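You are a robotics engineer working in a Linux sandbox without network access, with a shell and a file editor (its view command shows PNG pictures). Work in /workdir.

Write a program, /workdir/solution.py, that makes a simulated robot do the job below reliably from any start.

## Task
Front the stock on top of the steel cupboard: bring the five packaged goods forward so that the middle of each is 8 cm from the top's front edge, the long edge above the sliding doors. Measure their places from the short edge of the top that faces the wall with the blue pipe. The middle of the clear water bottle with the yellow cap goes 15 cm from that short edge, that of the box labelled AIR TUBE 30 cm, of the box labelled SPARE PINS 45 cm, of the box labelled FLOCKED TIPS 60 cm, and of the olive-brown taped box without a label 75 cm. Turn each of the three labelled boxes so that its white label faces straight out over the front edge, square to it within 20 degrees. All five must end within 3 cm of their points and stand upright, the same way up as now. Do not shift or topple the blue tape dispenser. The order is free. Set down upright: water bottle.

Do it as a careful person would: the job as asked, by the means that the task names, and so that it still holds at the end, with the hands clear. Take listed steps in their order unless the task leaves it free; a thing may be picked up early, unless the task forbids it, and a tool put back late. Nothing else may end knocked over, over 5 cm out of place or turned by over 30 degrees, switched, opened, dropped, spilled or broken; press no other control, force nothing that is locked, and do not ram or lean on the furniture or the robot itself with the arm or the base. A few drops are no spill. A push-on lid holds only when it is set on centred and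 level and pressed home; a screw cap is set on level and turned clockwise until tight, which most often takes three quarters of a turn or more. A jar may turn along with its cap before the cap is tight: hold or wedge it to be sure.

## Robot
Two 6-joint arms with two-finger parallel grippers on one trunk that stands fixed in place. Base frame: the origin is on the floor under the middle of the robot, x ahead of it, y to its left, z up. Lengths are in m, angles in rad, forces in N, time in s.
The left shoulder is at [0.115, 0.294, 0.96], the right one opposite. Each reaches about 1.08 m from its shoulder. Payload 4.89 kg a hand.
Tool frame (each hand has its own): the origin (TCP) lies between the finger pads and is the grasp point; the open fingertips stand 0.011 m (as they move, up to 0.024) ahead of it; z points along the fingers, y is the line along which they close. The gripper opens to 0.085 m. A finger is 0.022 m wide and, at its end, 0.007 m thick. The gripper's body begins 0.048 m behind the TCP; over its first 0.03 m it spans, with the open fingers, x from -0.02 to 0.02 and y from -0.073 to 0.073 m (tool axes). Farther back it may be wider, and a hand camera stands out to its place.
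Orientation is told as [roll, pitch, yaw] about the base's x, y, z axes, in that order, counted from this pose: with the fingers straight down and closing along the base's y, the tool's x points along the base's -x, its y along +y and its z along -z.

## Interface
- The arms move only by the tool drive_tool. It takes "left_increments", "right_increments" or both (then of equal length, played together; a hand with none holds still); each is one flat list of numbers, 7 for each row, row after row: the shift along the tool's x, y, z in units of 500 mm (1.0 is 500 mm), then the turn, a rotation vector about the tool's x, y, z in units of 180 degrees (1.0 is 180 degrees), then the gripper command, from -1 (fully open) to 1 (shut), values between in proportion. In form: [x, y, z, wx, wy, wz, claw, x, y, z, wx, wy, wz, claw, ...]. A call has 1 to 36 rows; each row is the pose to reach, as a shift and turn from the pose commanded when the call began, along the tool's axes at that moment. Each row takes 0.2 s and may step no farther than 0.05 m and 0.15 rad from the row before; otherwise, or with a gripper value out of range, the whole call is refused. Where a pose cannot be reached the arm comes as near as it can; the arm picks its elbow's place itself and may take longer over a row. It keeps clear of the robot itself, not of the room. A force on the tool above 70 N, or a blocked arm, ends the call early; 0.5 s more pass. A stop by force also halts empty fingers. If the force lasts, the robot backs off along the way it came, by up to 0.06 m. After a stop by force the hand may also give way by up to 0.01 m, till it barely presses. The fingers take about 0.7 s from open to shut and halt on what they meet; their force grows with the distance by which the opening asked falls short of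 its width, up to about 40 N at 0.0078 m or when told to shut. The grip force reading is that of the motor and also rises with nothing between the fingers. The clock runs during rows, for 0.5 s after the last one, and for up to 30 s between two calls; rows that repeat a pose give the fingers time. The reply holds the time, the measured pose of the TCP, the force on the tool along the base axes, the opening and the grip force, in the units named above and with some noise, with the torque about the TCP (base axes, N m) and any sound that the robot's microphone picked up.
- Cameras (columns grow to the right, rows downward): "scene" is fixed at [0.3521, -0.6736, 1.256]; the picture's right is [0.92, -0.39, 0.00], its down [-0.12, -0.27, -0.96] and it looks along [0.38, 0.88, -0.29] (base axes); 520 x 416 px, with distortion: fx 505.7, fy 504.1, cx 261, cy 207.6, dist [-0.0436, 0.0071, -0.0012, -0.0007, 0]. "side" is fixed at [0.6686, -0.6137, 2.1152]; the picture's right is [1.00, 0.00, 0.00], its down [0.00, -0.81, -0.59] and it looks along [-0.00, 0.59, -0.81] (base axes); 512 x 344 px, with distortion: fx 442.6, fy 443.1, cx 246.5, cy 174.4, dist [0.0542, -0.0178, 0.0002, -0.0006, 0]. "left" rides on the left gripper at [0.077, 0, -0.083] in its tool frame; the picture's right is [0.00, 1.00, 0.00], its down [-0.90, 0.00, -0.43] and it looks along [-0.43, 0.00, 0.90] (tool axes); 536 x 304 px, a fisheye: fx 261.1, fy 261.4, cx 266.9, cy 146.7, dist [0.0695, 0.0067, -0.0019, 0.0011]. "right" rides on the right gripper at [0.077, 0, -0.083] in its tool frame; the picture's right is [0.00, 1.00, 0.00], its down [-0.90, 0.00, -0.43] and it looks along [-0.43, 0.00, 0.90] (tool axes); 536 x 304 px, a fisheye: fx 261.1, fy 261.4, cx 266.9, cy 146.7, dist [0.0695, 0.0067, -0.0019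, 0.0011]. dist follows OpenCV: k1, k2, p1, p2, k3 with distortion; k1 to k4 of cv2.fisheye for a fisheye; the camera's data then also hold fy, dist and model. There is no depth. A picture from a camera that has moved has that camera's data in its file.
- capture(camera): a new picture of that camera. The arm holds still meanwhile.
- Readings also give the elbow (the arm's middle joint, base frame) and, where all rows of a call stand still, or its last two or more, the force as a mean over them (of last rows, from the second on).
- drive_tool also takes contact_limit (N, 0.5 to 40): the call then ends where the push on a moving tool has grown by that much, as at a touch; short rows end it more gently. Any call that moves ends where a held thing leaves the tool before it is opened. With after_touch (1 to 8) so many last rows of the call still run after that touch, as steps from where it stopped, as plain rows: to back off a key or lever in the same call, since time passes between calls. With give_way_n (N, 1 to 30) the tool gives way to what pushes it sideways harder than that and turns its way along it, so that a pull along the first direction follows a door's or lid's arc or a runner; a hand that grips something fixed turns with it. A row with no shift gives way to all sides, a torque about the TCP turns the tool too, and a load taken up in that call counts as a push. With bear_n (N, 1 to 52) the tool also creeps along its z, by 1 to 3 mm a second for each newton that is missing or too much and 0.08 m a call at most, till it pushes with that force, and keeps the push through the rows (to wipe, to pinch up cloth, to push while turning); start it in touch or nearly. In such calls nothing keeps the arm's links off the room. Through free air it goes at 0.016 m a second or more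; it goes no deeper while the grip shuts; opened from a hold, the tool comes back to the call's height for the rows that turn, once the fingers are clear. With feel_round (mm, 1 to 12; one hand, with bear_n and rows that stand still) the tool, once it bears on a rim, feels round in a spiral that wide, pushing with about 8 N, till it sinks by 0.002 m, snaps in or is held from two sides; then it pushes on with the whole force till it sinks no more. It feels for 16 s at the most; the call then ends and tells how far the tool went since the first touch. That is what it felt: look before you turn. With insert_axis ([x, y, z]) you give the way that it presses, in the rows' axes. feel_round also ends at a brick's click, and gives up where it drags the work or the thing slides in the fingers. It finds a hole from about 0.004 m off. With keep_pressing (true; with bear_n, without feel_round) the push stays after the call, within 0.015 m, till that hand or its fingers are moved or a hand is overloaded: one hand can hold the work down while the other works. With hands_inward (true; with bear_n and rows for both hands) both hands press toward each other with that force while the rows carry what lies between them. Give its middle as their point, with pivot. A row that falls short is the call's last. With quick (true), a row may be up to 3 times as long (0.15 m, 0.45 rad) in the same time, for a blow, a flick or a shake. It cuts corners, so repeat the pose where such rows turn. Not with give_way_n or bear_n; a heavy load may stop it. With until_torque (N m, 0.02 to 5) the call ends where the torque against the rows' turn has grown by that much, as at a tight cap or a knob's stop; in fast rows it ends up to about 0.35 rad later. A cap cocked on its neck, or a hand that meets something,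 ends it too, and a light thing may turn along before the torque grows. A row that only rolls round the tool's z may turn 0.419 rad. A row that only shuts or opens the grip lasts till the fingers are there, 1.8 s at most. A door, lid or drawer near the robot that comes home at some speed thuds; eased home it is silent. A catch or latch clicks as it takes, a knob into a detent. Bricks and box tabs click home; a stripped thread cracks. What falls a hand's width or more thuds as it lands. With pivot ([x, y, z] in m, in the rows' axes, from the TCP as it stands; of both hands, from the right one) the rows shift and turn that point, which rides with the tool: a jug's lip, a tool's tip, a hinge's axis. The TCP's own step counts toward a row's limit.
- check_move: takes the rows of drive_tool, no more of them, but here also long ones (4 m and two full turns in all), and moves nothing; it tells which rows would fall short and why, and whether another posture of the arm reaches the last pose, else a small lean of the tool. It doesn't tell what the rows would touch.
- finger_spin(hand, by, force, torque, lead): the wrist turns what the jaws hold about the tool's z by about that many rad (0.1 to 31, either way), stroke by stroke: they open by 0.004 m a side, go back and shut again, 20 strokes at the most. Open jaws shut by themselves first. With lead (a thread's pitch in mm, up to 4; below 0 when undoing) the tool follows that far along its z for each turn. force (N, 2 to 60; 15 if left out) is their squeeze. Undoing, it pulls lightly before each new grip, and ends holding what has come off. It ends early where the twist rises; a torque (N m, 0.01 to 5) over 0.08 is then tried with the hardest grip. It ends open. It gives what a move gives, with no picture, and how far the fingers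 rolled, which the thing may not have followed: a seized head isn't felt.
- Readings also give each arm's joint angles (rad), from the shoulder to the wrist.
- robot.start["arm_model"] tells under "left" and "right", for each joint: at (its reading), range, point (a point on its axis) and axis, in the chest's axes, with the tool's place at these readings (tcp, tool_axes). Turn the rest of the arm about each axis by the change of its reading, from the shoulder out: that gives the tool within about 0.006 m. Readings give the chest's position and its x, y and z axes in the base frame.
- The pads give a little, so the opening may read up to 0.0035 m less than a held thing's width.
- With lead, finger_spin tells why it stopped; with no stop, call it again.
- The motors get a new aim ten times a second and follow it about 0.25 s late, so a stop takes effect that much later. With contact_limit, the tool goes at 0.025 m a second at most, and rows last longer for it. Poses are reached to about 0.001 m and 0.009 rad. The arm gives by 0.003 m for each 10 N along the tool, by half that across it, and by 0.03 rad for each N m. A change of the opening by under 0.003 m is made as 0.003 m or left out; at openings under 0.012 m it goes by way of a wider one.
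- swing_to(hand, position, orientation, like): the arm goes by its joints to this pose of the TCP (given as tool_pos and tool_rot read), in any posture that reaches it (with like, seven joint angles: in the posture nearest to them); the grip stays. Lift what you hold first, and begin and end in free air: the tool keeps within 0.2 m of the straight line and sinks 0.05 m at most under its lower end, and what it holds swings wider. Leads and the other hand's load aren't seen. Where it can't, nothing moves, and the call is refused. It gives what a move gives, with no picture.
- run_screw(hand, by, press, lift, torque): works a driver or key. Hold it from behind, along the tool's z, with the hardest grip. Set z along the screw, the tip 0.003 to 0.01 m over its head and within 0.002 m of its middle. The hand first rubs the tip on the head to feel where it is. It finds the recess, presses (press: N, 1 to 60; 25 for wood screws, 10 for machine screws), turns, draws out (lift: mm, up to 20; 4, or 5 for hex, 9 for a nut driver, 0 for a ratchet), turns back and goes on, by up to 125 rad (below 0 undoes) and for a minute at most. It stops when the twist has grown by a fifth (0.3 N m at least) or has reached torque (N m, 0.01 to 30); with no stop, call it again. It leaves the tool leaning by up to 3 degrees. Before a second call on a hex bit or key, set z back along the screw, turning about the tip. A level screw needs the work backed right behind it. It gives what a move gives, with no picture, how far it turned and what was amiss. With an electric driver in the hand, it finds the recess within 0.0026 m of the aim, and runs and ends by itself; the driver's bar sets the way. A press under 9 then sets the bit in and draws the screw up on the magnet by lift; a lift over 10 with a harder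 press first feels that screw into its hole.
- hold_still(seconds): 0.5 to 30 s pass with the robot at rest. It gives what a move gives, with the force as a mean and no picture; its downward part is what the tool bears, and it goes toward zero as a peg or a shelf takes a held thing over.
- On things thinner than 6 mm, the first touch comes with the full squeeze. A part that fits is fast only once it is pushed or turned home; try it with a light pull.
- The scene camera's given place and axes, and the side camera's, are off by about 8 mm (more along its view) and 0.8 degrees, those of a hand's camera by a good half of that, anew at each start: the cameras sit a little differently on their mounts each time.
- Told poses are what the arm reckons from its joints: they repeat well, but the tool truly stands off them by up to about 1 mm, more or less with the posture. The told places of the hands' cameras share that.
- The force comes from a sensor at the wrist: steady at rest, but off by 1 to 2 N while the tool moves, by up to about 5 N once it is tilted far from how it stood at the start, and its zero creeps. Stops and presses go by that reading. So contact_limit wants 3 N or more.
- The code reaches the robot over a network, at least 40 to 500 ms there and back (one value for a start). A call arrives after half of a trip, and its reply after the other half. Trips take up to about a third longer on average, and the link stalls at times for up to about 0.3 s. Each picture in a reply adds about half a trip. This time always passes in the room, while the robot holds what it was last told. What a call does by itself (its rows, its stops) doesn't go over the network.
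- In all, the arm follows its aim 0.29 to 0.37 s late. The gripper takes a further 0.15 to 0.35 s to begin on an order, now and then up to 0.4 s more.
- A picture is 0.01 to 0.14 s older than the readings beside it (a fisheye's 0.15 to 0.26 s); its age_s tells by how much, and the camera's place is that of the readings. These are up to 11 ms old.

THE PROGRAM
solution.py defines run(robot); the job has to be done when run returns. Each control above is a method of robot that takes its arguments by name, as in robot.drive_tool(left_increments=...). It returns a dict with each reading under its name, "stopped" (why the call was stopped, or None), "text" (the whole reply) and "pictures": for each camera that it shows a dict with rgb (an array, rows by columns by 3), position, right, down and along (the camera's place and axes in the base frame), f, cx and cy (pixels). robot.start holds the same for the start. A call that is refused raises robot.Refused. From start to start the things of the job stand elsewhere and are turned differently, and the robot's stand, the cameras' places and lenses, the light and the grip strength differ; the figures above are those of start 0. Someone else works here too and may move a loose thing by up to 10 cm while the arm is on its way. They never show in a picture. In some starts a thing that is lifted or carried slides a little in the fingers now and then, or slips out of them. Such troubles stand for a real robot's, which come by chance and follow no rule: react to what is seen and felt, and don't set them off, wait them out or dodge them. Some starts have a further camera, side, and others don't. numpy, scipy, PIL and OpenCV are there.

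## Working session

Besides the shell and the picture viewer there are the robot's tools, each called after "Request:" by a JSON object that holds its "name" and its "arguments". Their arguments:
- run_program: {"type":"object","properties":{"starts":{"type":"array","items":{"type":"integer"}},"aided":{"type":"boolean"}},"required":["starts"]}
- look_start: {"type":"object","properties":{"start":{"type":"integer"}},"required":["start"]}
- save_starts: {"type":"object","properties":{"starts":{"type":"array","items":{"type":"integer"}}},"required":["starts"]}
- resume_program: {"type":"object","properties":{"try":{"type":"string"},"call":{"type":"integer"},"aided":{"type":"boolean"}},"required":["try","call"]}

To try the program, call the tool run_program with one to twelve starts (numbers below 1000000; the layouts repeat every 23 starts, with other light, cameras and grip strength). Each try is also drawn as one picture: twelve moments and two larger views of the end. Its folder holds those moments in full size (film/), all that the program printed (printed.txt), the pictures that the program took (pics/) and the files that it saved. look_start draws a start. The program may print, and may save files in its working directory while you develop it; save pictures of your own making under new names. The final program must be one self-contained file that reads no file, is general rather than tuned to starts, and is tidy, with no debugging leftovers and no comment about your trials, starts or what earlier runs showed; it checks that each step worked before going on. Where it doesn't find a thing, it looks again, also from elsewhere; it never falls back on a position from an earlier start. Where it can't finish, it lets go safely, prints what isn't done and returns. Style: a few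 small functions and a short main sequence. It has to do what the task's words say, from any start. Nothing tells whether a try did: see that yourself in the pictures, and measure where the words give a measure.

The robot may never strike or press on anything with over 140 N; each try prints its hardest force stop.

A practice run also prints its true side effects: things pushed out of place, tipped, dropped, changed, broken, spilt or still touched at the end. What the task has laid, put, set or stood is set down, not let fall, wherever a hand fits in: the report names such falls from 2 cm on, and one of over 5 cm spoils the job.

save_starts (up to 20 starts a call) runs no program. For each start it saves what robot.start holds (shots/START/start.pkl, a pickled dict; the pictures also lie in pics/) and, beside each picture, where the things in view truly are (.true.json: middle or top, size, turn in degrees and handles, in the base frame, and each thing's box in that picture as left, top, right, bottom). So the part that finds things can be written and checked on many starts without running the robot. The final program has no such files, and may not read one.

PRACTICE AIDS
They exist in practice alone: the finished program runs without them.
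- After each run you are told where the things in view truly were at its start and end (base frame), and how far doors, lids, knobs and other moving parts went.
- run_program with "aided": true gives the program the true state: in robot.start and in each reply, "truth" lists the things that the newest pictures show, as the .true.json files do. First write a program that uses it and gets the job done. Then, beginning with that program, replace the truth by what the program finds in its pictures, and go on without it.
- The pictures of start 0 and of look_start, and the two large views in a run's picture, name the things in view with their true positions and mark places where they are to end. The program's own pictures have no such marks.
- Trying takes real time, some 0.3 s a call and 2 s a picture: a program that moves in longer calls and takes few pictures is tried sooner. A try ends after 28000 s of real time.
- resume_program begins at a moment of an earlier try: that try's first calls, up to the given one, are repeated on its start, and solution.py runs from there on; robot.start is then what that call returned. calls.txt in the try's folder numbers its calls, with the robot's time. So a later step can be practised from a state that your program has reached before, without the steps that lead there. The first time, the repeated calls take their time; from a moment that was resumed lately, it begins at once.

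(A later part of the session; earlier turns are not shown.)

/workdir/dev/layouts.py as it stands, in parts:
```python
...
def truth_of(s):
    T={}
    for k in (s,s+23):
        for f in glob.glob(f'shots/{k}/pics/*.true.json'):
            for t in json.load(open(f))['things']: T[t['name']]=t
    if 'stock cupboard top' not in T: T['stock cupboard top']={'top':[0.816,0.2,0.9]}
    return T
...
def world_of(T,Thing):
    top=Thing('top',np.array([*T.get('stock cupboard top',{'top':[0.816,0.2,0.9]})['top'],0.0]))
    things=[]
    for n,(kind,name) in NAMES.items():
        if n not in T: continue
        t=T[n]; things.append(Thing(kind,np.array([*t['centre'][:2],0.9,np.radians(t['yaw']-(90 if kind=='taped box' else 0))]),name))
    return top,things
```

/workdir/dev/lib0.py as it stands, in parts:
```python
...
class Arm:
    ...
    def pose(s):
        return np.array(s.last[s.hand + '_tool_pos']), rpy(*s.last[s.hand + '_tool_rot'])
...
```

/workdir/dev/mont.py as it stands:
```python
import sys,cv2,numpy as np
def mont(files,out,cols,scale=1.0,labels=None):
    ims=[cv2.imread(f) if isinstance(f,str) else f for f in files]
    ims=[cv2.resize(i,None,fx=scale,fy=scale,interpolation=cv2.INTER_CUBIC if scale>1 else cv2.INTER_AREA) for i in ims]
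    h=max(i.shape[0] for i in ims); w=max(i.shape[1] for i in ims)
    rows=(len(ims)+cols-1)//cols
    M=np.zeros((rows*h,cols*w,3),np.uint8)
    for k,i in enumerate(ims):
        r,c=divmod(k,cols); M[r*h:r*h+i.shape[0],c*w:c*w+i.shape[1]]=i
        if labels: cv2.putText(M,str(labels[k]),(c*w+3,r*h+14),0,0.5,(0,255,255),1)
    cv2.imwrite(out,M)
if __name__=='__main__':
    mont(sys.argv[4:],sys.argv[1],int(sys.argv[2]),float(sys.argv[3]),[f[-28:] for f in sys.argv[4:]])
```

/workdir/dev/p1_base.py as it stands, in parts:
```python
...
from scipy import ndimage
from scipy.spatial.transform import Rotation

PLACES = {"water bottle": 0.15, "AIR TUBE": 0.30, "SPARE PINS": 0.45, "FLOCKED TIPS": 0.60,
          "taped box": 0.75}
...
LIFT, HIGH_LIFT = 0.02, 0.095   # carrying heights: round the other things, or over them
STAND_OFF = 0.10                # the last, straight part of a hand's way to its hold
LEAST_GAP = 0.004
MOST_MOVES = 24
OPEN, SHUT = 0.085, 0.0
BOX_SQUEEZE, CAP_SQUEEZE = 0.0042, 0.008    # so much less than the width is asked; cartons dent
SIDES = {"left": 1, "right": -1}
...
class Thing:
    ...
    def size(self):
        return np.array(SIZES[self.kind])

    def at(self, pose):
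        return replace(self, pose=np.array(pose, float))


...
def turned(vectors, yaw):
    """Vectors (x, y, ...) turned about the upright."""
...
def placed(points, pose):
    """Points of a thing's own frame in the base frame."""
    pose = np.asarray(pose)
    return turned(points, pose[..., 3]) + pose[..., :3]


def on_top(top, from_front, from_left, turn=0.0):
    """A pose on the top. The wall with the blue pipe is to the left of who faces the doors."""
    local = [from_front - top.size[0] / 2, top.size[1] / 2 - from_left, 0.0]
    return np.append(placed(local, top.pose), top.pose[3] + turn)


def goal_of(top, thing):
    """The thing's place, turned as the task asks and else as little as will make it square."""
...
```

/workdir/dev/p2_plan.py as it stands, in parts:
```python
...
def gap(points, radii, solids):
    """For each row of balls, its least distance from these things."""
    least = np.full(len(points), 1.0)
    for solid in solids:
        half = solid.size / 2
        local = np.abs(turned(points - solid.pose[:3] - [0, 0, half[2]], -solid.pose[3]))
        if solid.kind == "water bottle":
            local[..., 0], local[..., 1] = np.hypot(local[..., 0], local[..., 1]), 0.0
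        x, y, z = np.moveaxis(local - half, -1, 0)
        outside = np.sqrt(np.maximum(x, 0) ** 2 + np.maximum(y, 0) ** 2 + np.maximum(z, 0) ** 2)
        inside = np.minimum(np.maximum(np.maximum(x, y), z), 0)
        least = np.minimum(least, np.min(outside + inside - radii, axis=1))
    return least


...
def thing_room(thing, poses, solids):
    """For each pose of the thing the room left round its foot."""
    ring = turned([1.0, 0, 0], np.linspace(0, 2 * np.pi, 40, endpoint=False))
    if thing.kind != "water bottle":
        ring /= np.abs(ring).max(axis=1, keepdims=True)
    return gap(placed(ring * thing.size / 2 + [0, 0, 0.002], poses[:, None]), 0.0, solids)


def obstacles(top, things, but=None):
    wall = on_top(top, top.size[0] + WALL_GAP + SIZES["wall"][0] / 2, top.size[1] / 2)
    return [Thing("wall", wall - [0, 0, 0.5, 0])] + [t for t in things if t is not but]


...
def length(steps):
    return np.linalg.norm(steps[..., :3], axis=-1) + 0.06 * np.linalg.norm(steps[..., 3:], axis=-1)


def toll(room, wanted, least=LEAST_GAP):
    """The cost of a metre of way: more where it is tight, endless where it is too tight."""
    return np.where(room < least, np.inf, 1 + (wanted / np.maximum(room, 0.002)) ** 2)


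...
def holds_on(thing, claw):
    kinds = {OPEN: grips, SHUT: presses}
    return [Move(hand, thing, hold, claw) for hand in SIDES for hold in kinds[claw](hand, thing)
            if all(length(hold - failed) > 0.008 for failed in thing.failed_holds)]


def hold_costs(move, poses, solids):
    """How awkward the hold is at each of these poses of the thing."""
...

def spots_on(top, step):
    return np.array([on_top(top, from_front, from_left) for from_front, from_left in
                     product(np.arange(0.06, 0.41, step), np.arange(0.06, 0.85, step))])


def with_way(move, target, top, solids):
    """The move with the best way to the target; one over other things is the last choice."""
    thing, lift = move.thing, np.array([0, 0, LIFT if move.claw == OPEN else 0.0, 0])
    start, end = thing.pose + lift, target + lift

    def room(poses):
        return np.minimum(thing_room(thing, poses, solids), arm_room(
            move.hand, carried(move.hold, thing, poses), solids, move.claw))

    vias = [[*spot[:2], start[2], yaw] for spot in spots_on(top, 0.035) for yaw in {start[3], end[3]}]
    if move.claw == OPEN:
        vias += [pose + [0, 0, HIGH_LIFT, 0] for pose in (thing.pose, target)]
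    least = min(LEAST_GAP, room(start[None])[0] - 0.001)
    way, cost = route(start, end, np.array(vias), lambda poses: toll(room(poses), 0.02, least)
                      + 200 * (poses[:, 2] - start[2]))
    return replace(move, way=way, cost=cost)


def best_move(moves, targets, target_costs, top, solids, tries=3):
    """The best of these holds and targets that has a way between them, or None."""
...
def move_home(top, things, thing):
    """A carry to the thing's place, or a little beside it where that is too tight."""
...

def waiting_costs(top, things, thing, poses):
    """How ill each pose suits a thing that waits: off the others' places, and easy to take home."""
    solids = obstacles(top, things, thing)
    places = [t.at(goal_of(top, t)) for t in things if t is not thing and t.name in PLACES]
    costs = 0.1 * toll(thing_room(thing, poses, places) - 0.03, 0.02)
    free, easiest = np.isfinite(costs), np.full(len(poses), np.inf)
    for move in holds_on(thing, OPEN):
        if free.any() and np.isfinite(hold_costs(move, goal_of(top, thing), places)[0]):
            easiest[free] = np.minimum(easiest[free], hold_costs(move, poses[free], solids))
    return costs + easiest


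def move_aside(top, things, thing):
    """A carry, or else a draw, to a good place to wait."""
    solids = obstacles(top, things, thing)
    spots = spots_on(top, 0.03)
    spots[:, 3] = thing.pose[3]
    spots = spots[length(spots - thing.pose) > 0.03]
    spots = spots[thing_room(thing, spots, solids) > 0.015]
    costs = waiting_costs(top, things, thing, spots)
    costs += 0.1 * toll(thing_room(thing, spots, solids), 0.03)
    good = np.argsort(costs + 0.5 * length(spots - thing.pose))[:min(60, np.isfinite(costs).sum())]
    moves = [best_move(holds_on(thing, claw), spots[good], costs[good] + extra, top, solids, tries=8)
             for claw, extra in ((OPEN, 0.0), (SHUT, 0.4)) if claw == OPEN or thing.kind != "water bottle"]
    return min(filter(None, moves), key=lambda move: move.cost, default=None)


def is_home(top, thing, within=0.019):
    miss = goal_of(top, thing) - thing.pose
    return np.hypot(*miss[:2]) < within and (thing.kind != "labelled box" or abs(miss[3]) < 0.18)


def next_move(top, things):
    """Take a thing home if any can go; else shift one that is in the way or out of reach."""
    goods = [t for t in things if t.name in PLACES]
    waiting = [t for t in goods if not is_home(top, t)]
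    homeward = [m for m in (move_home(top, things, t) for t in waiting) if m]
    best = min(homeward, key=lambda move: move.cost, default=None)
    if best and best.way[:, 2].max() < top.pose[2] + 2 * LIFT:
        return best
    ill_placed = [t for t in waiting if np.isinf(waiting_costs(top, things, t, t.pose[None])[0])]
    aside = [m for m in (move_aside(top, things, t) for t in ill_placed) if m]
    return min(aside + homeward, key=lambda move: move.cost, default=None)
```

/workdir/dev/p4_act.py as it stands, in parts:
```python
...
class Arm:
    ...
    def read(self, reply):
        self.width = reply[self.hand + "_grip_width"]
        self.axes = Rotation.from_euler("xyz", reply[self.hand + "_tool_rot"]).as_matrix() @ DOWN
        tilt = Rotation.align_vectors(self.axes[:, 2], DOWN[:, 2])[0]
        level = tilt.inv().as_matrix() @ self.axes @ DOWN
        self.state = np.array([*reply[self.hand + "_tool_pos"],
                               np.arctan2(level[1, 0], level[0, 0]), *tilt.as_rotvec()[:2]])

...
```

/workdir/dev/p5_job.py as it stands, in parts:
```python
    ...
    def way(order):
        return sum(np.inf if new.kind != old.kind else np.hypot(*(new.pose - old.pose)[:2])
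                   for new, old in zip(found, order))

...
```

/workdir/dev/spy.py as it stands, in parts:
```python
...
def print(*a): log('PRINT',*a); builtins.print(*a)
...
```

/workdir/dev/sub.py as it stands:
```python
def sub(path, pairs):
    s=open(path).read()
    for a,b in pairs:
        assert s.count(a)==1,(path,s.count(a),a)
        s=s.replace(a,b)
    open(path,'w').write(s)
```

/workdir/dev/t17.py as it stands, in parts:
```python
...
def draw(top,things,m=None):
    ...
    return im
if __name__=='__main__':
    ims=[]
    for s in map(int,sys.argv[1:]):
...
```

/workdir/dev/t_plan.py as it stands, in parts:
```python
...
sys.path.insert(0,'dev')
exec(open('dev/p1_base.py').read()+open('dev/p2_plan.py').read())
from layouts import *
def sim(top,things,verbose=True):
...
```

View /workdir/dev/m.png

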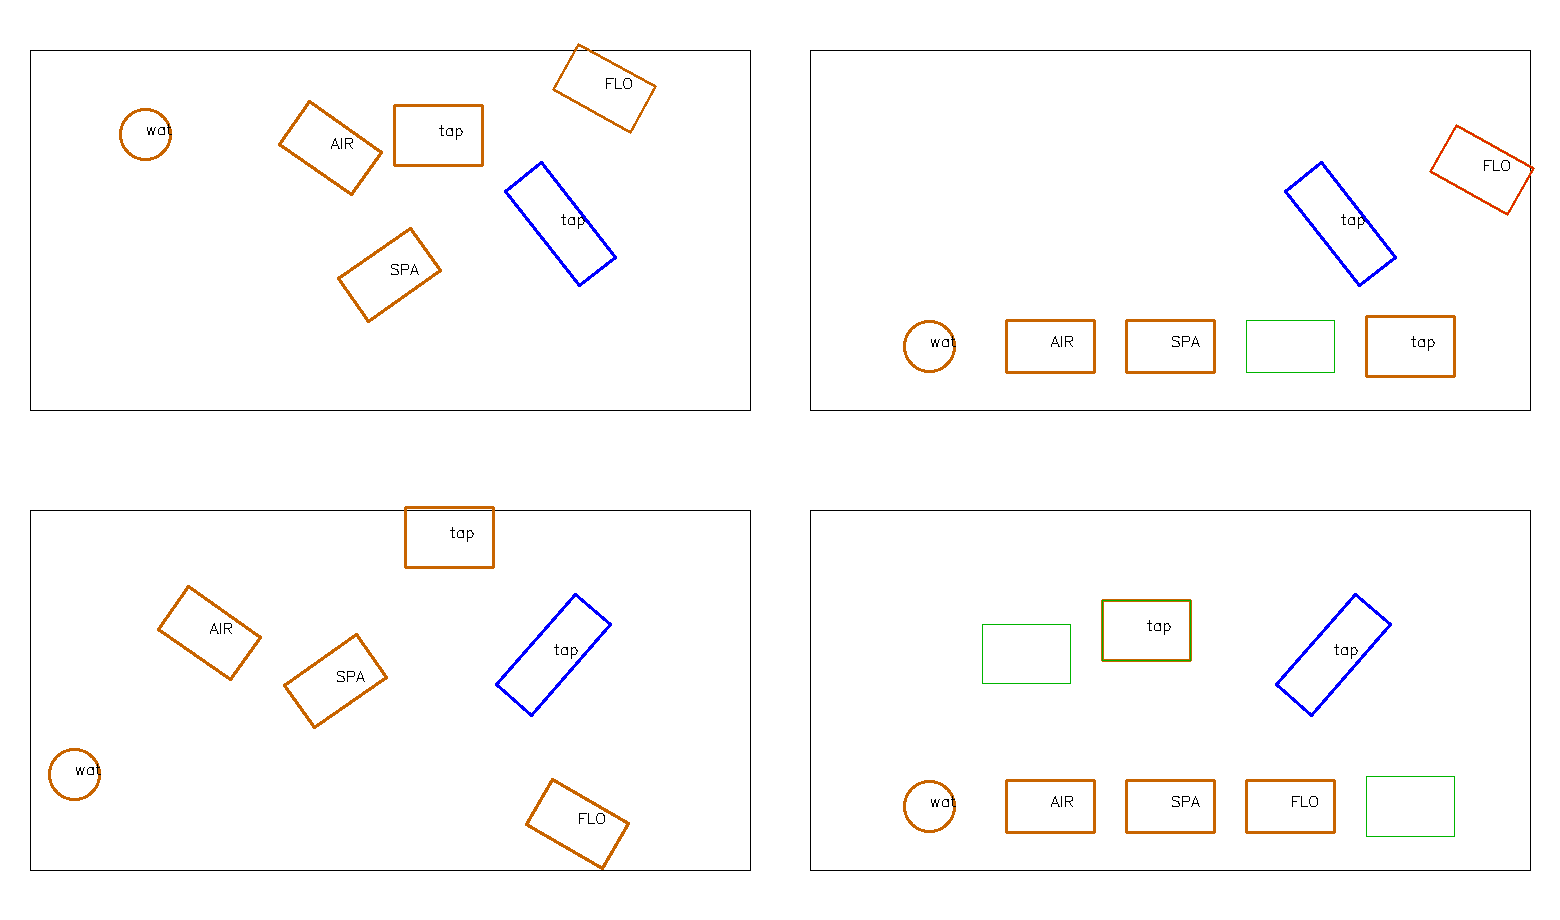

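```bash
cd /workdir; export OMP_NUM_THREADS=1 OPENBLAS_NUM_THREADS=1; mkdir -p dev/v1; cp dev/p[1-5]_*.py dev/v1/; (python dev/t_rand.py 0 60 0 > dev/rand_old.txt &) ; sleep 3; python - <<'E'
import sys; sys.path.insert(0,'dev')
from sub import sub
sub('dev/p1_base.py',[
('''LEAST_GAP = 0.004
''','''LEAST_GAP = 0.004
BERTH = {"tape dispenser": 0.005}           # more room round what must not be shifted
'''),
('''    local = [from_front - top.size[0] / 2, top.size[1] / 2 - from_left, 0.0]
    return np.append(placed(local, top.pose), top.pose[3] + turn)
''','''    local = np.broadcast_arrays(from_front - top.size[0] / 2, top.size[1] / 2 - from_left, 0.0, turn)
    return turned(np.stack(local, -1), top.pose[3]) + top.pose
''')])
sub('dev/p2_plan.py',[
('np.min(outside + inside - radii, axis=1))','np.min(outside + inside - radii, axis=1) - BERTH.get(solid.kind, 0))'),
('''    return np.array([on_top(top, from_front, from_left) for from_front, from_left in
                     product(np.arange(0.06, 0.41, step), np.arange(0.06, 0.85, step))])
''','''    """A grid of poses all over the top."""
    return on_top(top, np.arange(0.06, 0.41, step)[:, None], np.arange(0.06, 0.85, step))
'''),
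('for spot in spots_on(top, 0.035) for yaw','for spot in spots_on(top, 0.035).reshape(-1, 4) for yaw'),
('spots = spots_on(top, 0.03)\n','spots = spots_on(top, 0.03).reshape(-1, 4)\n'),
('''def waiting_costs(''','''def walled_in(top, things, thing, poses):
    """For each pose, whether the dispenser and the goods in place bar the thing's low way home."""
    fixed = obstacles(top, [t for t in things if t.name not in PLACES or is_home(top, t)], thing)
    goal, grid = goal_of(top, thing), spots_on(top, 0.01)
    grid[..., 3] = goal[3]
    free = thing_room(thing, grid.reshape(-1, 4), fixed).reshape(grid.shape[:2]) > 2 * LEAST_GAP
    regions = ndimage.label(free)[0][free][KDTree(grid[free][:, :2]).query(np.vstack([goal, poses])[:, :2])[1]]
    return regions[1:] != regions[0]


def waiting_costs('''),
('''    return costs + easiest
''','''    return costs + easiest + RISK * walled_in(top, things, thing, poses)
'''),
('''    goods = [t for t in things if t.name in PLACES]
    waiting = [t for t in goods if not is_home(top, t)]
    homeward = [m for m in (move_home(top, things, t) for t in waiting) if m]
    best = min(homeward, key=lambda move: move.cost, default=None)
    if best and best.way[:, 2].max() < top.pose[2] + 2 * LIFT:
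        return best
''','''    waiting = [t for t in things if t.name in PLACES and not is_home(top, t)]
    homeward = [m for m in (move_home(top, things, t) for t in waiting) if m]
    for move in homeward:
        after = [t.at(goal_of(top, t)) if t is move.thing else t for t in things]
        walls_in = any(walled_in(top, after, t, t.pose) > walled_in(top, things, t, t.pose)
                       for t in waiting if t is not move.thing)
        move.cost += RISK * (walls_in or move.way[:, 2].max() > top.pose[2] + 2 * LIFT)
    best = min(homeward, key=lambda move: move.cost, default=None)
    if best and best.cost < RISK:
        return best
'''),
])
sub('dev/p1_base.py',[('from scipy.spatial.transform','from scipy.spatial import KDTree\nfrom scipy.spatial.transform'),
('MOST_MOVES = 24\n','MOST_MOVES = 24\nRISK = 6.0                                  # the cost of a move that needs or leads to a high carry\n')])
E
python dev/t_plan.py
```

```text
0 True 9s SPA:l t0.0 r35/118 c0.5 | wat:l t0.3 r77/235 c0.9 | AIR:l t0.0 r32/46 c0.9 | tap:l t0.0 r11/25 c1.8 | FLO:r DRAG aside t0.6 r27/80 c2.5 | FLO:r HIGH t0.0 r51/51 c13.8
1 False 6s wat:l t0.0 r186/164 c0.5 | SPA:l t0.0 r78/84 c0.6 | AIR:l t0.0 r10/40 c1.0 | tap:l DRAG aside t0.6 r22/32 c1.7 | tap:l t0.0 r50/48 c0.9
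2 True 4s wat:l t0.0 r99/221 c0.6 | FLO:l t0.0 r25/166 c0.7 | SPA:l t0.0 r41/70 c0.8 | AIR:l t0.0 r26/46 c1.0 | tap:l DRAG aside t0.3 r31/101 c1.3 | tap:l t0.0 r77/62 c1.0
3 True 4s SPA:l t0.0 r68/153 c0.6 | AIR:l t0.0 r36/46 c0.7 | wat:l t0.3 r94/138 c0.8 | FLO:l t0.2 r14/100 c1.1 | tap:l DRAG aside t0.6 r30/80 c1.4 | tap:l t0.0 r50/62 c1.4
4 True 7s SPA:l t0.0 r38/40 c0.6 | FLO:r t0.2 r50/82 c0.9 | wat:l t0.6 r61/228 c1.1 | tap:l t0.0 r39/48 c1.3 | AIR:l DRAG aside t0.3 r19/29 c1.5 | AIR:l t0.0 r38/40 c0.9
5 True 5s FLO:l t0.0 r48/146 c0.6 | SPA:l t0.0 r41/70 c0.7 | wat:l t0.3 r149/235 c0.8 | AIR:l t0.0 r20/46 c1.1 | tap:l DRAG aside t0.6 r32/68 c1.5 | tap:l t0.0 r49/62 c1.3
6 True 4s AIR:l t0.0 r107/97 c0.6 | wat:l t0.3 r147/138 c0.8 | SPA:l t0.0 r72/46 c0.8 | FLO:r t0.2 r28/73 c1.0 | tap:l DRAG aside t0.6 r16/96 c1.6 | tap:l t0.0 r49/62 c1.0
7 True 5s wat:l t0.0 r119/214 c0.5 | FLO:l t0.0 r96/34 c0.5 | SPA:l t0.0 r41/70 c0.7 | AIR:l t0.0 r15/46 c0.9 | tap:l DRAG aside t0.6 r13/70 c1.9 | tap:l HIGH t0.2 r35/39 c13.2
8 True 6s wat:l t0.0 r61/227 c0.5 | FLO:l t0.2 r29/173 c0.8 | SPA:l t0.0 r18/70 c0.8 | AIR:l DRAG aside t0.3 r44/27 c1.4 | AIR:l t0.0 r36/46 c1.0 | tap:l DRAG aside t0.6 r24/47 c1.6 | tap:l t0.0 r58/62 c1.1
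9 True 6s FLO:l t0.0 r128/193 c0.5 | wat:l t0.0 r47/263 c0.6 | AIR:l t0.0 r21/41 c1.0 | SPA:l t0.2 r6/25 c2.6 | tap:r DRAG aside t0.6 r21/45 c1.6 | tap:r t0.0 r54/62 c0.8
10 True 5s AIR:l t0.0 r67/92 c0.5 | SPA:l t0.0 r29/46 c0.6 | wat:l t0.3 r74/138 c0.8 | FLO:r t0.2 r31/73 c1.0 | tap:l t0.5 r8/23 c1.9
11 True 4s wat:l t0.0 r152/230 c0.5 | FLO:l t0.0 r46/189 c0.7 | SPA:l t0.0 r48/70 c0.7 | AIR:l t0.0 r16/46 c1.1 | tap:l DRAG aside t0.6 r40/44 c1.5 | tap:l t0.0 r45/62 c0.8
12 True 4s FLO:l t0.0 r48/189 c0.7 | AIR:l t0.0 r72/152 c0.8 | wat:l t0.6 r39/137 c1.1 | SPA:l t0.2 r14/25 c1.3 | tap:l DRAG aside t0.3 r25/66 c1.3 | tap:l t0.0 r46/62 c1.2
13 True 3s wat:l t0.0 r183/208 c0.5 | SPA:l t0.0 r42/92 c0.7 | FLO:l t0.0 r13/70 c0.8 | AIR:l t0.0 r21/46 c0.9 | tap:l DRAG aside t0.6 r22/79 c1.5 | tap:l t0.0 r50/62 c1.4
14 True 4s SPA:l t0.0 r57/133 c0.5 | FLO:r t0.0 r67/70 c0.7 | AIR:l t0.0 r35/46 c0.8 | wat:l t0.6 r30/138 c1.2 | tap:l DRAG aside t0.6 r28/67 c1.5 | tap:l t0.0 r46/62 c1.0
15 True 5s wat:l t0.0 r166/234 c0.5 | FLO:l t0.0 r41/96 c0.7 | tap:l t0.2 r42/39 c0.9 | AIR:l t0.0 r17/48 c1.1 | SPA:l t0.2 r19/25 c1.3
16 True 5s SPA:l t0.0 r52/183 c0.7 | FLO:l t0.0 r28/70 c0.7 | wat:l t0.6 r25/234 c1.2 | tap:l t0.5 r17/17 c1.4 | AIR:l t0.2 r10/25 c1.6
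17 True 5s wat:l t0.0 r247/283 c0.4 | FLO:l t0.0 r116/54 c0.6 | tap:l t0.0 r54/62 c0.9 | AIR:l t0.2 r10/46 c1.6 | SPA:l t0.2 r9/25 c1.7
18 True 4s SPA:l t0.0 r98/127 c0.5 | FLO:l t0.0 r29/70 c0.7 | AIR:l t0.0 r90/46 c0.8 | wat:l t0.3 r15/138 c1.1 | tap:r DRAG aside t0.6 r19/46 c1.7 | tap:l t0.0 r54/62 c1.0
19 True 4s SPA:l t0.0 r67/196 c0.6 | FLO:r t0.0 r46/70 c0.7 | wat:l t0.3 r139/237 c0.8 | AIR:l t0.0 r22/46 c1.0 | tap:l DRAG aside t0.3 r23/100 c1.4 | tap:l t0.0 r53/62 c0.9
20 True 4s FLO:l t0.0 r117/126 c0.6 | wat:l t0.0 r68/263 c0.6 | SPA:l t0.0 r47/70 c0.7 | tap:l t0.5 r32/17 c1.3 | AIR:l t0.5 r15/27 c1.6
21 True 7s wat:l t0.0 r153/177 c0.5 | FLO:r t0.0 r124/86 c0.6 | AIR:l t0.0 r11/47 c0.9 | tap:l t0.0 r73/62 c1.1 | SPA:l DRAG aside t0.3 r5/39 c3.2 | SPA:l t0.0 r30/46 c0.9
22 True 6s FLO:l t0.0 r77/79 c0.5 | wat:l t0.0 r152/249 c0.5 | SPA:l t0.0 r44/70 c0.6 | AIR:l t0.2 r5/25 c2.3 | tap:l DRAG aside t0.8 r16/47 c2.7 | tap:l t0.0 r53/62 c0.9
```

```bash
cd /workdir; export OMP_NUM_THREADS=1 OPENBLAS_NUM_THREADS=1; cat > dev/t18.py <<'E'
import sys
sys.path.insert(0,'dev')
exec(open('dev/t17.py').read().split("if __name__=='__main__':\n    ims")[0])
ims=[]
for s in map(int,sys.argv[1:]):
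    top,things=world_of(truth_of(s),Thing); ims.append(draw(top,things)); cv2.putText(ims[-1],str(s),(5,20),0,0.8,(0,0,0))
mont(ims,'dev/m.png',3,0.7)
E
python dev/t18.py 0 1 7 4 8 9 21 22 18; cat dev/rand_old.txt | cut -c1-330
```

```text
6 False 3s wat:l t0.0 r143/203 c0.5 | SPA:l t0.0 r83/92 c0.5 | AIR:l t0.0 r29/46 c0.9 | FLO:l t0.0 r112/15 c1.0 [('tap', [0.903, 0.02, 0.9, -1.571]), ('tap', [0.771, -0.004, 0.9, 2.198])] [0.766 0.2  ]
```

View /workdir/dev/m.png

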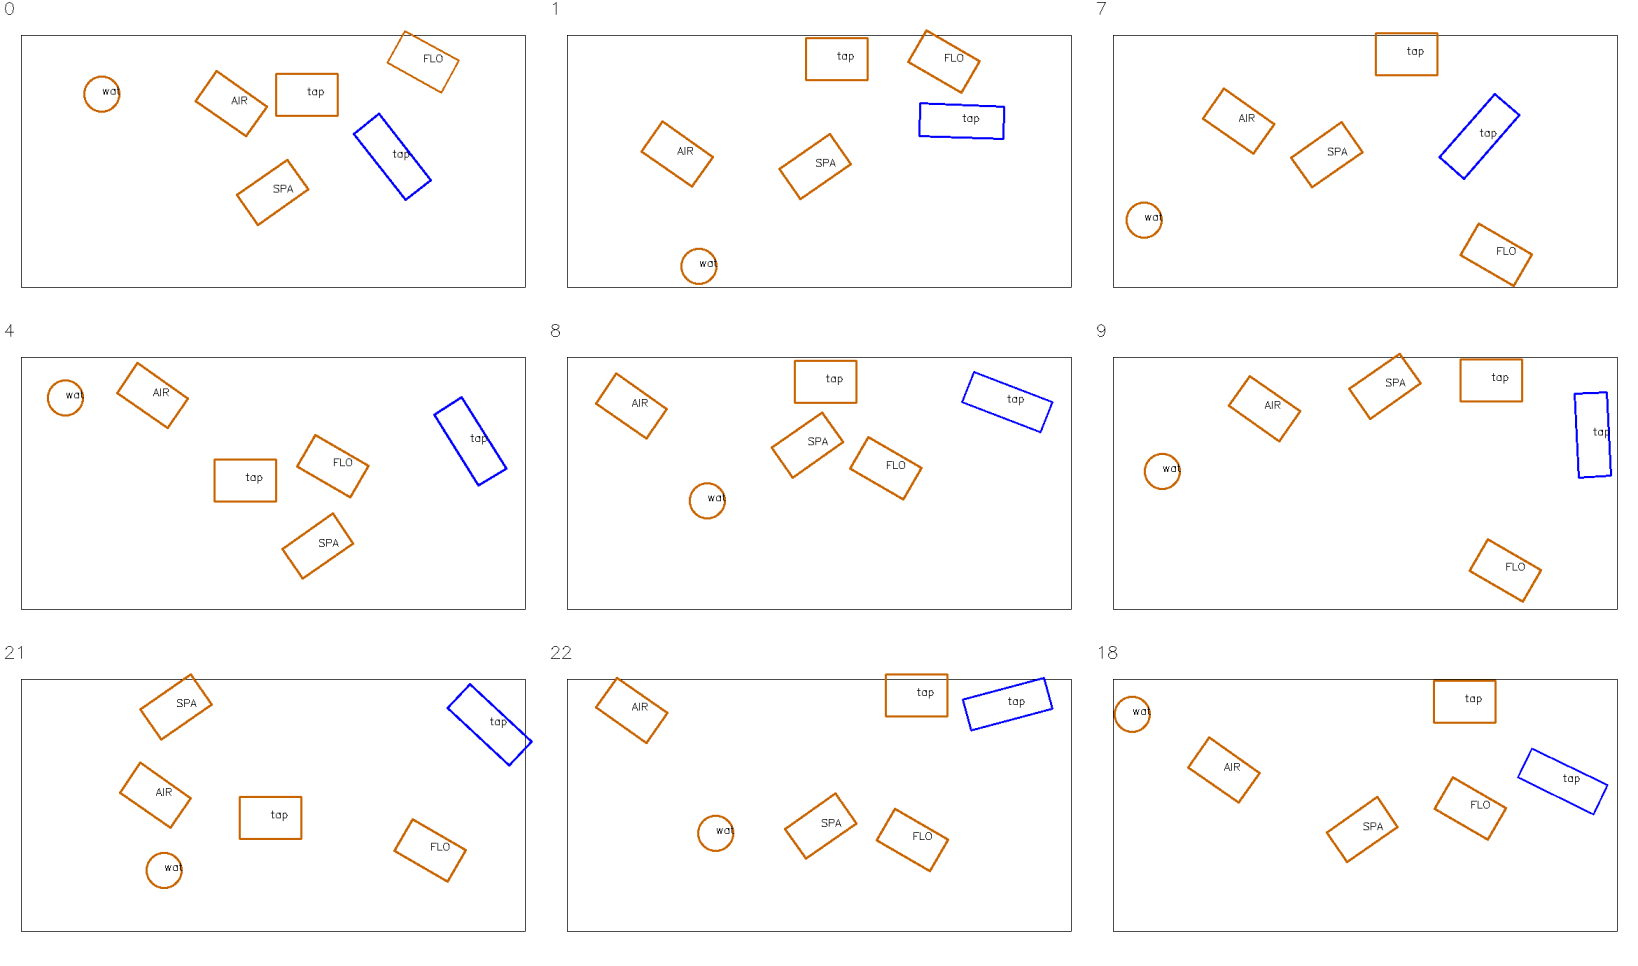

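```bash
cd /workdir; export OMP_NUM_THREADS=1 OPENBLAS_NUM_THREADS=1; python - <<'E'
import sys; sys.path.insert(0,'dev')
from sub import sub
sub('dev/p1_base.py',[
('''BERTH = {"tape dispenser": 0.005}           # more room round what must not be shifted
''','''BERTH = {"tape dispenser": 1.6}             # so many times more room is kept round it
''')])
sub('dev/p2_plan.py',[
('np.min(outside + inside - radii, axis=1) - BERTH.get(solid.kind, 0))','np.min(outside + inside - radii, axis=1) / BERTH.get(solid.kind, 1))'),
('''def spots_on(top, step):''','''def spots_on(top, step, depth=0.41):'''),
('np.arange(0.06, 0.41, step)[:, None]','np.arange(0.06, depth, step)[:, None]'),
('spots_on(top, 0.01)','spots_on(top, 0.01, 0.33)'),
('''    if move.claw == OPEN:
        vias += [pose''','''    vias += [start + turned([-out, along, 0, 0], top.pose[3])
             for out, along in product((0, 0.006), np.arange(-0.18, 0.19, 0.04))]
    if move.claw == OPEN:
        vias += [pose'''),
])
E
cat > dev/t_mc.py <<'E'
import sys
sys.path.insert(0,'dev')
V=sys.argv[4] if len(sys.argv)>4 else ''
exec(open('dev/t_plan.py').read().split("if __name__")[0].replace("'dev/p","'dev/"+V+"p"))
def shaken(s,seed):
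    rng=np.random.default_rng(seed*100+s); top,things=world_of(truth_of(s),Thing)
    top.pose+=rng.normal(0,1,4)*[0.0015,0.002,0,0.005]
    for t in things: t.pose+=rng.normal(0,1,4)*([0.005,0.005,0,0.04] if t.kind=='tape dispenser' else [0.0015,0.002,0,0.015])
    return top,things
if __name__=='__main__':
    bad=hi=n=mv=0
    for s in eval(sys.argv[1]):
        for seed in range(int(sys.argv[2]),int(sys.argv[3])):
            top,things=shaken(s,seed); ok,log,t=sim(top,things); n+=1; bad+=not ok; h=any('HIGH' in l for l in log); hi+=h; mv+=len(log)
            if not ok or h or any('!' in l for l in log) or len(log)>8: print(s,seed,ok,'%.0fs'%t,' | '.join(log),flush=True)
    print(n,'runs',bad,'bad',hi,'high',mv/n)
E
python dev/t_plan.py > dev/o1.txt & python dev/t_mc.py '[0,1,7]' 0 10; wait; cat dev/o1.txt;  cat dev/rand_old.txt | cut -c1-330
```

```text
0 0 True 15s SPA:l t0.0 r36/111 c0.5 | wat:l t0.3 r78/235 c0.9 | AIR:l t0.0 r27/46 c1.0 | FLO:r DRAG aside t0.6 r25/56 c2.2 | FLO:r t0.0 r49/35 c7.3 | tap:l HIGH t0.0 r13/21 c14.4
0 1 True 15s SPA:l t0.0 r35/115 c0.5 | wat:l t0.3 r76/235 c0.9 | AIR:l t0.0 r36/46 c0.9 | FLO:r DRAG aside t0.6 r27/57 c2.6 | FLO:r t0.0 r43/40 c7.3 | tap:l HIGH t0.0 r12/21 c14.3
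0 2 True 18s SPA:l t0.0 r33/108 c0.5 | wat:l t0.3 r75/235 c0.9 | AIR:l t0.0 r29/46 c1.0 | FLO:r DRAG aside t0.6 r26/55 c2.2 | FLO:r t0.0 r50/33 c7.3 | tap:l HIGH t0.2 r37/13 c14.5
0 3 True 10s SPA:l t0.0 r34/107 c0.5 | wat:l t0.3 r76/235 c0.9 | AIR:l t0.0 r31/46 c1.0 | FLO:r DRAG aside t0.6 r26/58 c2.0 | FLO:r t0.0 r49/34 c7.3 | tap:l HIGH t0.2 r35/20 c14.4
0 4 True 11s SPA:l t0.0 r34/103 c0.5 | wat:l t0.3 r77/235 c0.9 | AIR:l t0.0 r36/46 c0.9 | FLO:r DRAG aside t0.6 r24/57 c2.5 | FLO:r t0.0 r50/32 c7.3 | tap:l HIGH t0.2 r34/16 c14.4
0 5 True 7s SPA:l t0.0 r33/107 c0.5 | wat:l t0.3 r74/235 c0.9 | AIR:l t0.0 r28/46 c1.0 | tap:l t0.0 r15/21 c8.2 | FLO:r HIGH t0.5 r7/11 c16.2
0 6 True 13s wat:l t0.3 r79/240 c0.9 | AIR:l t0.0 r34/48 c1.0 | FLO:r DRAG aside t0.6 r27/62 c2.6 | SPA:l t0.0 r50/46 c6.6 | FLO:r t0.0 r53/28 c1.4 | tap:l HIGH t0.0 r15/24 c14.3
0 8 True 10s SPA:l t0.0 r34/110 c0.5 | wat:l t0.3 r78/235 c0.9 | AIR:l t0.0 r30/46 c0.9 | FLO:r DRAG aside t0.6 r26/52 c2.6 | FLO:r t0.0 r46/37 c7.3 | tap:l HIGH t0.2 r38/14 c14.4
0 9 True 11s SPA:l t0.0 r34/107 c0.6 | wat:l t0.3 r76/235 c0.9 | AIR:l t0.0 r29/46 c1.0 | FLO:r DRAG aside t0.6 r25/52 c2.7 | FLO:r t0.0 r47/35 c7.3 | tap:l HIGH t0.0 r12/15 c14.5
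30 runs 0 bad 9 high 6.6
0 True 16s SPA:l t0.0 r35/109 c0.5 | wat:l t0.3 r77/235 c0.9 | AIR:l t0.0 r32/46 c0.9 | FLO:r DRAG aside t0.6 r26/54 c2.6 | FLO:r t0.0 r48/35 c7.3 | tap:l HIGH t0.2 r37/15 c14.4
1 True 11s wat:l t0.0 r186/164 c0.5 | SPA:l t0.0 r78/84 c0.6 | AIR:l t0.0 r10/40 c1.0 | tap:l DRAG aside t0.6 r22/32 c1.7 | tap:l t0.0 r50/48 c1.0 | FLO:r DRAG aside t0.6 r14/53 c7.1 | FLO:l t0.0 r57/56 c0.9
2 True 7s wat:l t0.0 r99/221 c0.6 | SPA:l t0.0 r41/92 c0.7 | FLO:l t0.0 r19/70 c0.8 | AIR:l t0.0 r26/46 c1.0 | tap:l DRAG aside t0.3 r31/94 c1.3 | tap:l t0.0 r72/62 c1.1
3 True 7s SPA:l t0.0 r68/153 c0.6 | AIR:l t0.0 r36/46 c0.7 | wat:l t0.3 r94/138 c0.8 | FLO:l t0.2 r12/72 c1.2 | tap:l DRAG aside t0.6 r30/80 c1.4 | tap:l t0.0 r50/62 c1.5
4 True 8s SPA:l t0.0 r38/40 c0.6 | FLO:r t0.2 r50/82 c0.9 | wat:l t0.6 r61/228 c1.1 | tap:l t0.0 r39/48 c1.3 | AIR:l DRAG aside t0.3 r19/29 c1.5 | AIR:l t0.0 r38/40 c0.9
5 True 3s FLO:l t0.0 r33/94 c0.7 | SPA:l t0.0 r41/70 c0.7 | wat:l t0.3 r149/235 c0.8 | AIR:l t0.0 r20/46 c1.1 | tap:l DRAG aside t0.6 r32/68 c1.5 | tap:l t0.0 r49/62 c1.3
6 True 3s AIR:l t0.0 r107/97 c0.6 | wat:l t0.3 r147/138 c0.8 | SPA:l t0.0 r72/46 c0.8 | FLO:r t0.2 r20/73 c1.1 | tap:l DRAG aside t0.6 r16/96 c1.6 | tap:l t0.0 r49/52 c1.1
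7 True 9s wat:l t0.0 r119/214 c0.5 | AIR:l t0.0 r15/48 c1.0 | FLO:r aside t0.0 r63/63 c1.0 | tap:l DRAG aside t0.6 r13/101 c3.2 | SPA:l t0.0 r43/46 c0.7 | FLO:r t0.0 r46/24 c1.4 | tap:l t0.0 r82/62 c0.4
8 True 5s wat:l t0.0 r61/227 c0.5 | FLO:l t0.2 r29/142 c0.8 | SPA:l t0.0 r18/70 c0.8 | AIR:l DRAG aside t0.3 r44/27 c1.4 | AIR:l t0.0 r36/46 c1.0 | tap:l DRAG aside t0.6 r24/47 c1.6 | tap:l t0.0 r58/62 c1.1
9 True 5s FLO:l t0.0 r83/124 c0.5 | wat:l t0.0 r47/263 c0.6 | AIR:l t0.0 r21/41 c1.0 | SPA:l t0.2 r6/25 c2.6 | tap:r DRAG aside t0.6 r21/45 c1.6 | tap:r t0.0 r46/62 c0.8
10 True 4s AIR:l t0.0 r67/92 c0.5 | SPA:l t0.0 r29/46 c0.6 | wat:l t0.3 r74/138 c0.8 | FLO:r t0.2 r22/73 c1.0 | tap:l t0.5 r8/23 c1.9
11 True 4s wat:l t0.0 r152/230 c0.5 | FLO:l t0.0 r46/134 c0.7 | SPA:l t0.0 r48/70 c0.7 | AIR:l t0.0 r16/46 c1.1 | tap:l DRAG aside t0.6 r40/44 c1.5 | tap:l t0.0 r69/62 c0.9
12 True 4s FLO:l t0.0 r48/121 c0.7 | AIR:l t0.0 r72/152 c0.8 | wat:l t0.6 r39/137 c1.1 | SPA:l t0.2 r14/25 c1.3 | tap:l DRAG aside t0.3 r25/66 c1.3 | tap:l t0.0 r46/62 c1.3
13 True 3s wat:l t0.0 r183/208 c0.5 | SPA:l t0.0 r42/92 c0.7 | FLO:l t0.0 r11/70 c0.9 | AIR:l t0.0 r21/46 c0.9 | tap:l DRAG aside t0.6 r22/64 c1.5 | tap:l t0.0 r45/62 c1.5
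14 True 4s SPA:l t0.0 r57/133 c0.5 | FLO:l t0.0 r45/70 c0.7 | AIR:l t0.0 r35/46 c0.8 | wat:l t0.6 r30/138 c1.2 | tap:l DRAG aside t0.6 r28/67 c1.5 | tap:l t0.0 r46/62 c1.1
15 True 5s wat:l t0.0 r166/234 c0.5 | FLO:l t0.0 r41/96 c0.7 | tap:l t0.2 r29/39 c1.0 | AIR:l t0.0 r17/48 c1.1 | SPA:l t0.2 r19/25 c1.3
16 True 4s SPA:l t0.0 r52/183 c0.7 | FLO:l t0.0 r20/70 c0.8 | wat:l t0.6 r25/234 c1.2 | tap:l t0.5 r17/17 c1.4 | AIR:l t0.2 r10/25 c1.6
17 True 5s wat:l t0.0 r247/283 c0.4 | FLO:l t0.0 r113/54 c0.6 | tap:l t0.0 r54/62 c0.9 | AIR:l t0.2 r10/46 c1.6 | SPA:l t0.2 r9/25 c1.7
18 True 4s SPA:l t0.0 r98/127 c0.5 | FLO:l t0.0 r21/70 c0.7 | AIR:l t0.0 r90/46 c0.8 | wat:l t0.3 r15/138 c1.1 | tap:r DRAG aside t0.6 r19/60 c1.7 | tap:l t0.0 r46/55 c1.1
19 True 4s SPA:l t0.0 r67/196 c0.6 | FLO:r t0.0 r32/70 c0.8 | wat:l t0.3 r139/237 c0.8 | AIR:l t0.0 r22/46 c1.0 | tap:l DRAG aside t0.3 r23/99 c1.4 | tap:l t0.0 r72/62 c0.9
20 True 3s FLO:l t0.0 r76/125 c0.6 | wat:l t0.0 r68/263 c0.6 | SPA:l t0.0 r47/70 c0.7 | tap:l t0.5 r32/17 c1.4 | AIR:l t0.5 r15/27 c1.6
21 True 6s wat:l t0.0 r153/177 c0.5 | FLO:r t0.0 r81/86 c0.6 | AIR:l t0.0 r11/47 c0.9 | tap:l t0.0 r73/62 c1.1 | SPA:l DRAG aside t0.3 r5/39 c3.2 | SPA:l t0.0 r30/46 c0.9
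22 True 5s FLO:l t0.0 r77/79 c0.5 | wat:l t0.0 r152/249 c0.5 | SPA:l t0.0 r44/70 c0.6 | AIR:l t0.2 r5/25 c2.3 | tap:l DRAG aside t0.8 r16/46 c2.8 | tap:l t0.0 r62/62 c0.9
6 False 3s wat:l t0.0 r143/203 c0.5 | SPA:l t0.0 r83/92 c0.5 | AIR:l t0.0 r29/46 c0.9 | FLO:l t0.0 r112/15 c1.0 [('tap', [0.903, 0.02, 0.9, -1.571]), ('tap', [0.771, -0.004, 0.9, 2.198])] [0.766 0.2  ]
44 False 3s wat:l t0.0 r122/191 c0.4 | tap:l t0.0 r26/43 c0.6 | AIR:l t0.0 r39/40 c0.6 | SPA:l t0.2 r31/25 c1.0 [('FLO', [0.942, -0.147, 0.9, -2.094]), ('tap', [0.829, -0.142, 0.9, -1.863])] [0.816 0.15 ]
58 of 60 high 15 moves 5.383333333333334
```

```bash
cd /workdir; export OMP_NUM_THREADS=1 OPENBLAS_NUM_THREADS=1; python - <<'E'
s=open('dev/p2_plan.py').read()
i=s.index('def walled_in(')
s=s[:i]+'''def walled_in(top, solids, thing, poses):
    """For each pose, whether these things bar the thing's low way from there to its place."""
    goal, grid = goal_of(top, thing), spots_on(top, 0.01, 0.33)
    grid[..., 3] = goal[3]
    free = thing_room(thing, grid.reshape(-1, 4), solids).reshape(grid.shape[:2]) > 2 * LEAST_GAP
    nearest = KDTree(grid[free][:, :2]).query(np.vstack([goal, poses])[:, :2])[1]
    regions = ndimage.label(free)[0][free][nearest]
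    return regions[1:] != regions[0]


def waiting_costs(top, things, thing, poses):
    """How ill each pose suits a thing that waits: off the others' places, and easy to take home."""
    solids = obstacles(top, things, thing)
    places = [t.at(goal_of(top, t)) for t in things if t is not thing and t.name in PLACES]
    costs = 0.1 * toll(thing_room(thing, poses, places) - 0.03, 0.02)
    free, easiest = np.isfinite(costs), np.full(len(poses), np.inf)
    for move in holds_on(thing, OPEN):
        if free.any() and np.isfinite(hold_costs(move, goal_of(top, thing), places)[0]):
            easiest[free] = np.minimum(easiest[free], hold_costs(move, poses[free], solids))
    in_the_end = places + [t for t in things if t.name not in PLACES]
    return costs + easiest + RISK * walled_in(top, in_the_end, thing, poses)


def move_aside(top, things, thing):
    """A carry, or else a draw, to a much better place to wait, if there is one."""
    solids, here = obstacles(top, things, thing), waiting_costs(top, things, thing, thing.pose[None])[0]
    if here < RISK:
        return None
    spots = spots_on(top, 0.03).reshape(-1, 4)
    spots[:, 3] = thing.pose[3]
    spots = spots[(length(spots - thing.pose) > 0.03) & (thing_room(thing, spots, solids) > 0.015)]
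    costs = waiting_costs(top, things, thing, spots) + 0.1 * toll(thing_room(thing, spots, solids), 0.03)
    order = np.argsort(costs + 0.5 * length(spots - thing.pose))
    for good in np.split(order[costs[order] < here - RISK / 2], [np.sum(costs < RISK)]):
        moves = [best_move(holds_on(thing, claw), spots[good[:60]], costs[good[:60]] + extra, top, solids, 8)
                 for claw, extra in ((OPEN, 0.0), (SHUT, 0.4)) if claw == OPEN or thing.kind != "water bottle"]
        if any(moves):
            return min(filter(None, moves), key=lambda move: move.cost)
    return None


def is_home(top, thing, within=0.019):
    miss = goal_of(top, thing) - thing.pose
    return np.hypot(*miss[:2]) < within and (thing.kind != "labelled box" or abs(miss[3]) < 0.18)


def next_move(top, things):
    """Take a thing home if one can go without barring another's way; else shift one first."""
    waiting = [t for t in things if t.name in PLACES and not is_home(top, t)]
    fixed = [t for t in things if t not in waiting]
    homeward = [m for m in (move_home(top, things, t) for t in waiting) if m]
    for move in homeward:
        after = fixed + [move.thing.at(goal_of(top, move.thing))]
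        move.cost += RISK * any(walled_in(top, after, t, t.pose) > walled_in(top, fixed, t, t.pose)
                                for t in waiting if t is not move.thing)
    easy = [move for move in homeward if move.cost < RISK]
    moves = easy or homeward + [m for m in (move_aside(top, things, t) for t in waiting) if m]
    return min(moves, key=lambda move: move.cost, default=None)
'''
s=s.replace('''    return replace(move, way=way, cost=cost)''','''    return replace(move, way=way, cost=cost + RISK * (way[:, 2].max() > start[2] + LIFT))''')
open('dev/p2_plan.py','w').write(s)
E
python dev/t_mc.py 'range(0,23,2)' 0 3 > dev/o1.txt & python dev/t_mc.py 'range(1,23,2)' 0 3; wait; cat dev/o1.txt; python dev/t_mc.py '[0]' 3 12 & python dev/t_mc.py '[1,7]' 3 12; wait
```

```text
7 0 True 16s wat:l t0.0 r121/212 c0.5 | AIR:l t0.0 r15/48 c0.9 | FLO:l t0.0 r66/26 c6.6 | SPA:l t0.0 r44/46 c0.7 | tap:l DRAG aside t0.6 r15/65 c7.8 | tap:l HIGH t0.0 r35/62 c14.6
7 1 True 18s wat:l t0.0 r121/215 c0.5 | AIR:l t0.0 r16/48 c0.9 | FLO:l t0.0 r63/25 c6.6 | SPA:l t0.0 r42/46 c0.7 | tap:l DRAG aside t0.6 r15/65 c7.8 | tap:l HIGH t0.0 r34/62 c14.6
7 2 True 16s wat:l t0.0 r120/211 c0.5 | AIR:l t0.0 r15/46 c0.9 | FLO:l t0.0 r70/24 c6.6 | SPA:l t0.0 r41/46 c0.7 | tap:l DRAG aside t0.6 r14/45 c8.0 | tap:l HIGH t0.0 r41/62 c15.0
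33 runs 0 bad 3 high 5.909090909090909
36 runs 0 bad 0 high 5.861111111111111
1 11 False 8s wat:l t0.0 r186/164 c0.4 | SPA:l t0.0 r76/83 c0.6 | AIR:l t0.0 r10/40 c1.0 | tap:l DRAG aside t0.6 r23/32 c1.7 | tap:l t0.0 r50/46 c0.9
7 3 True 17s wat:l t0.0 r122/211 c0.5 | AIR:l t0.0 r15/48 c0.9 | FLO:l t0.0 r57/27 c6.6 | SPA:l t0.0 r43/46 c0.7 | tap:l DRAG aside t0.6 r13/70 c7.9 | tap:l HIGH t0.0 r36/62 c14.6
7 4 True 23s wat:l t0.0 r117/211 c0.5 | AIR:l t0.0 r15/48 c0.9 | FLO:l t0.0 r57/31 c6.6 | SPA:l t0.0 r44/46 c0.7 | tap:l DRAG aside t0.6 r13/70 c7.9 | tap:l HIGH t0.0 r33/60 c14.6
7 5 True 16s wat:l t0.0 r117/217 c0.5 | AIR:l t0.0 r16/48 c0.9 | FLO:l t0.0 r67/24 c6.6 | SPA:l t0.0 r46/46 c0.7 | tap:l DRAG aside t0.6 r17/64 c7.8 | tap:l HIGH t0.0 r38/62 c14.6
7 6 True 19s wat:l t0.0 r117/215 c0.5 | AIR:l t0.0 r15/48 c1.0 | FLO:l t0.0 r60/23 c6.6 | SPA:l t0.0 r44/46 c0.7 | tap:l DRAG aside t0.6 r11/65 c8.3 | tap:l HIGH t0.0 r36/62 c14.6
9 runs 0 bad 0 high 6.888888888888889
7 7 True 17s wat:l t0.0 r120/211 c0.5 | AIR:l t0.0 r15/45 c1.0 | FLO:l t0.0 r61/22 c6.6 | SPA:l t0.0 r40/46 c0.8 | tap:l DRAG aside t0.6 r16/62 c7.8 | tap:l HIGH t0.0 r34/62 c14.6
7 8 True 17s wat:l t0.0 r117/212 c0.5 | AIR:l t0.0 r15/45 c1.0 | FLO:l t0.0 r69/28 c6.6 | SPA:l t0.0 r40/46 c0.7 | tap:l DRAG aside t0.6 r14/45 c7.9 | tap:l HIGH t0.0 r40/62 c15.0
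7 9 True 16s wat:l t0.0 r116/213 c0.5 | AIR:l t0.0 r15/46 c1.0 | FLO:l t0.0 r60/23 c6.6 | SPA:l t0.0 r41/46 c0.7 | tap:l DRAG aside t0.6 r14/68 c7.9 | tap:l HIGH t0.0 r35/62 c14.6
7 10 True 15s wat:l t0.0 r117/215 c0.5 | AIR:l t0.0 r16/48 c0.9 | FLO:l t0.0 r63/21 c6.6 | SPA:l t0.0 r41/46 c0.7 | tap:l DRAG aside t0.6 r11/64 c8.2 | tap:l HIGH t0.0 r38/62 c14.6
7 11 True 16s wat:l t0.0 r121/210 c0.5 | AIR:l t0.0 r15/47 c0.9 | FLO:l t0.0 r58/25 c6.6 | SPA:l t0.0 r45/46 c0.7 | tap:l DRAG aside t0.6 r12/70 c8.1 | tap:l HIGH t0.0 r31/61 c14.6
18 runs 1 bad 9 high 6.388888888888889
```

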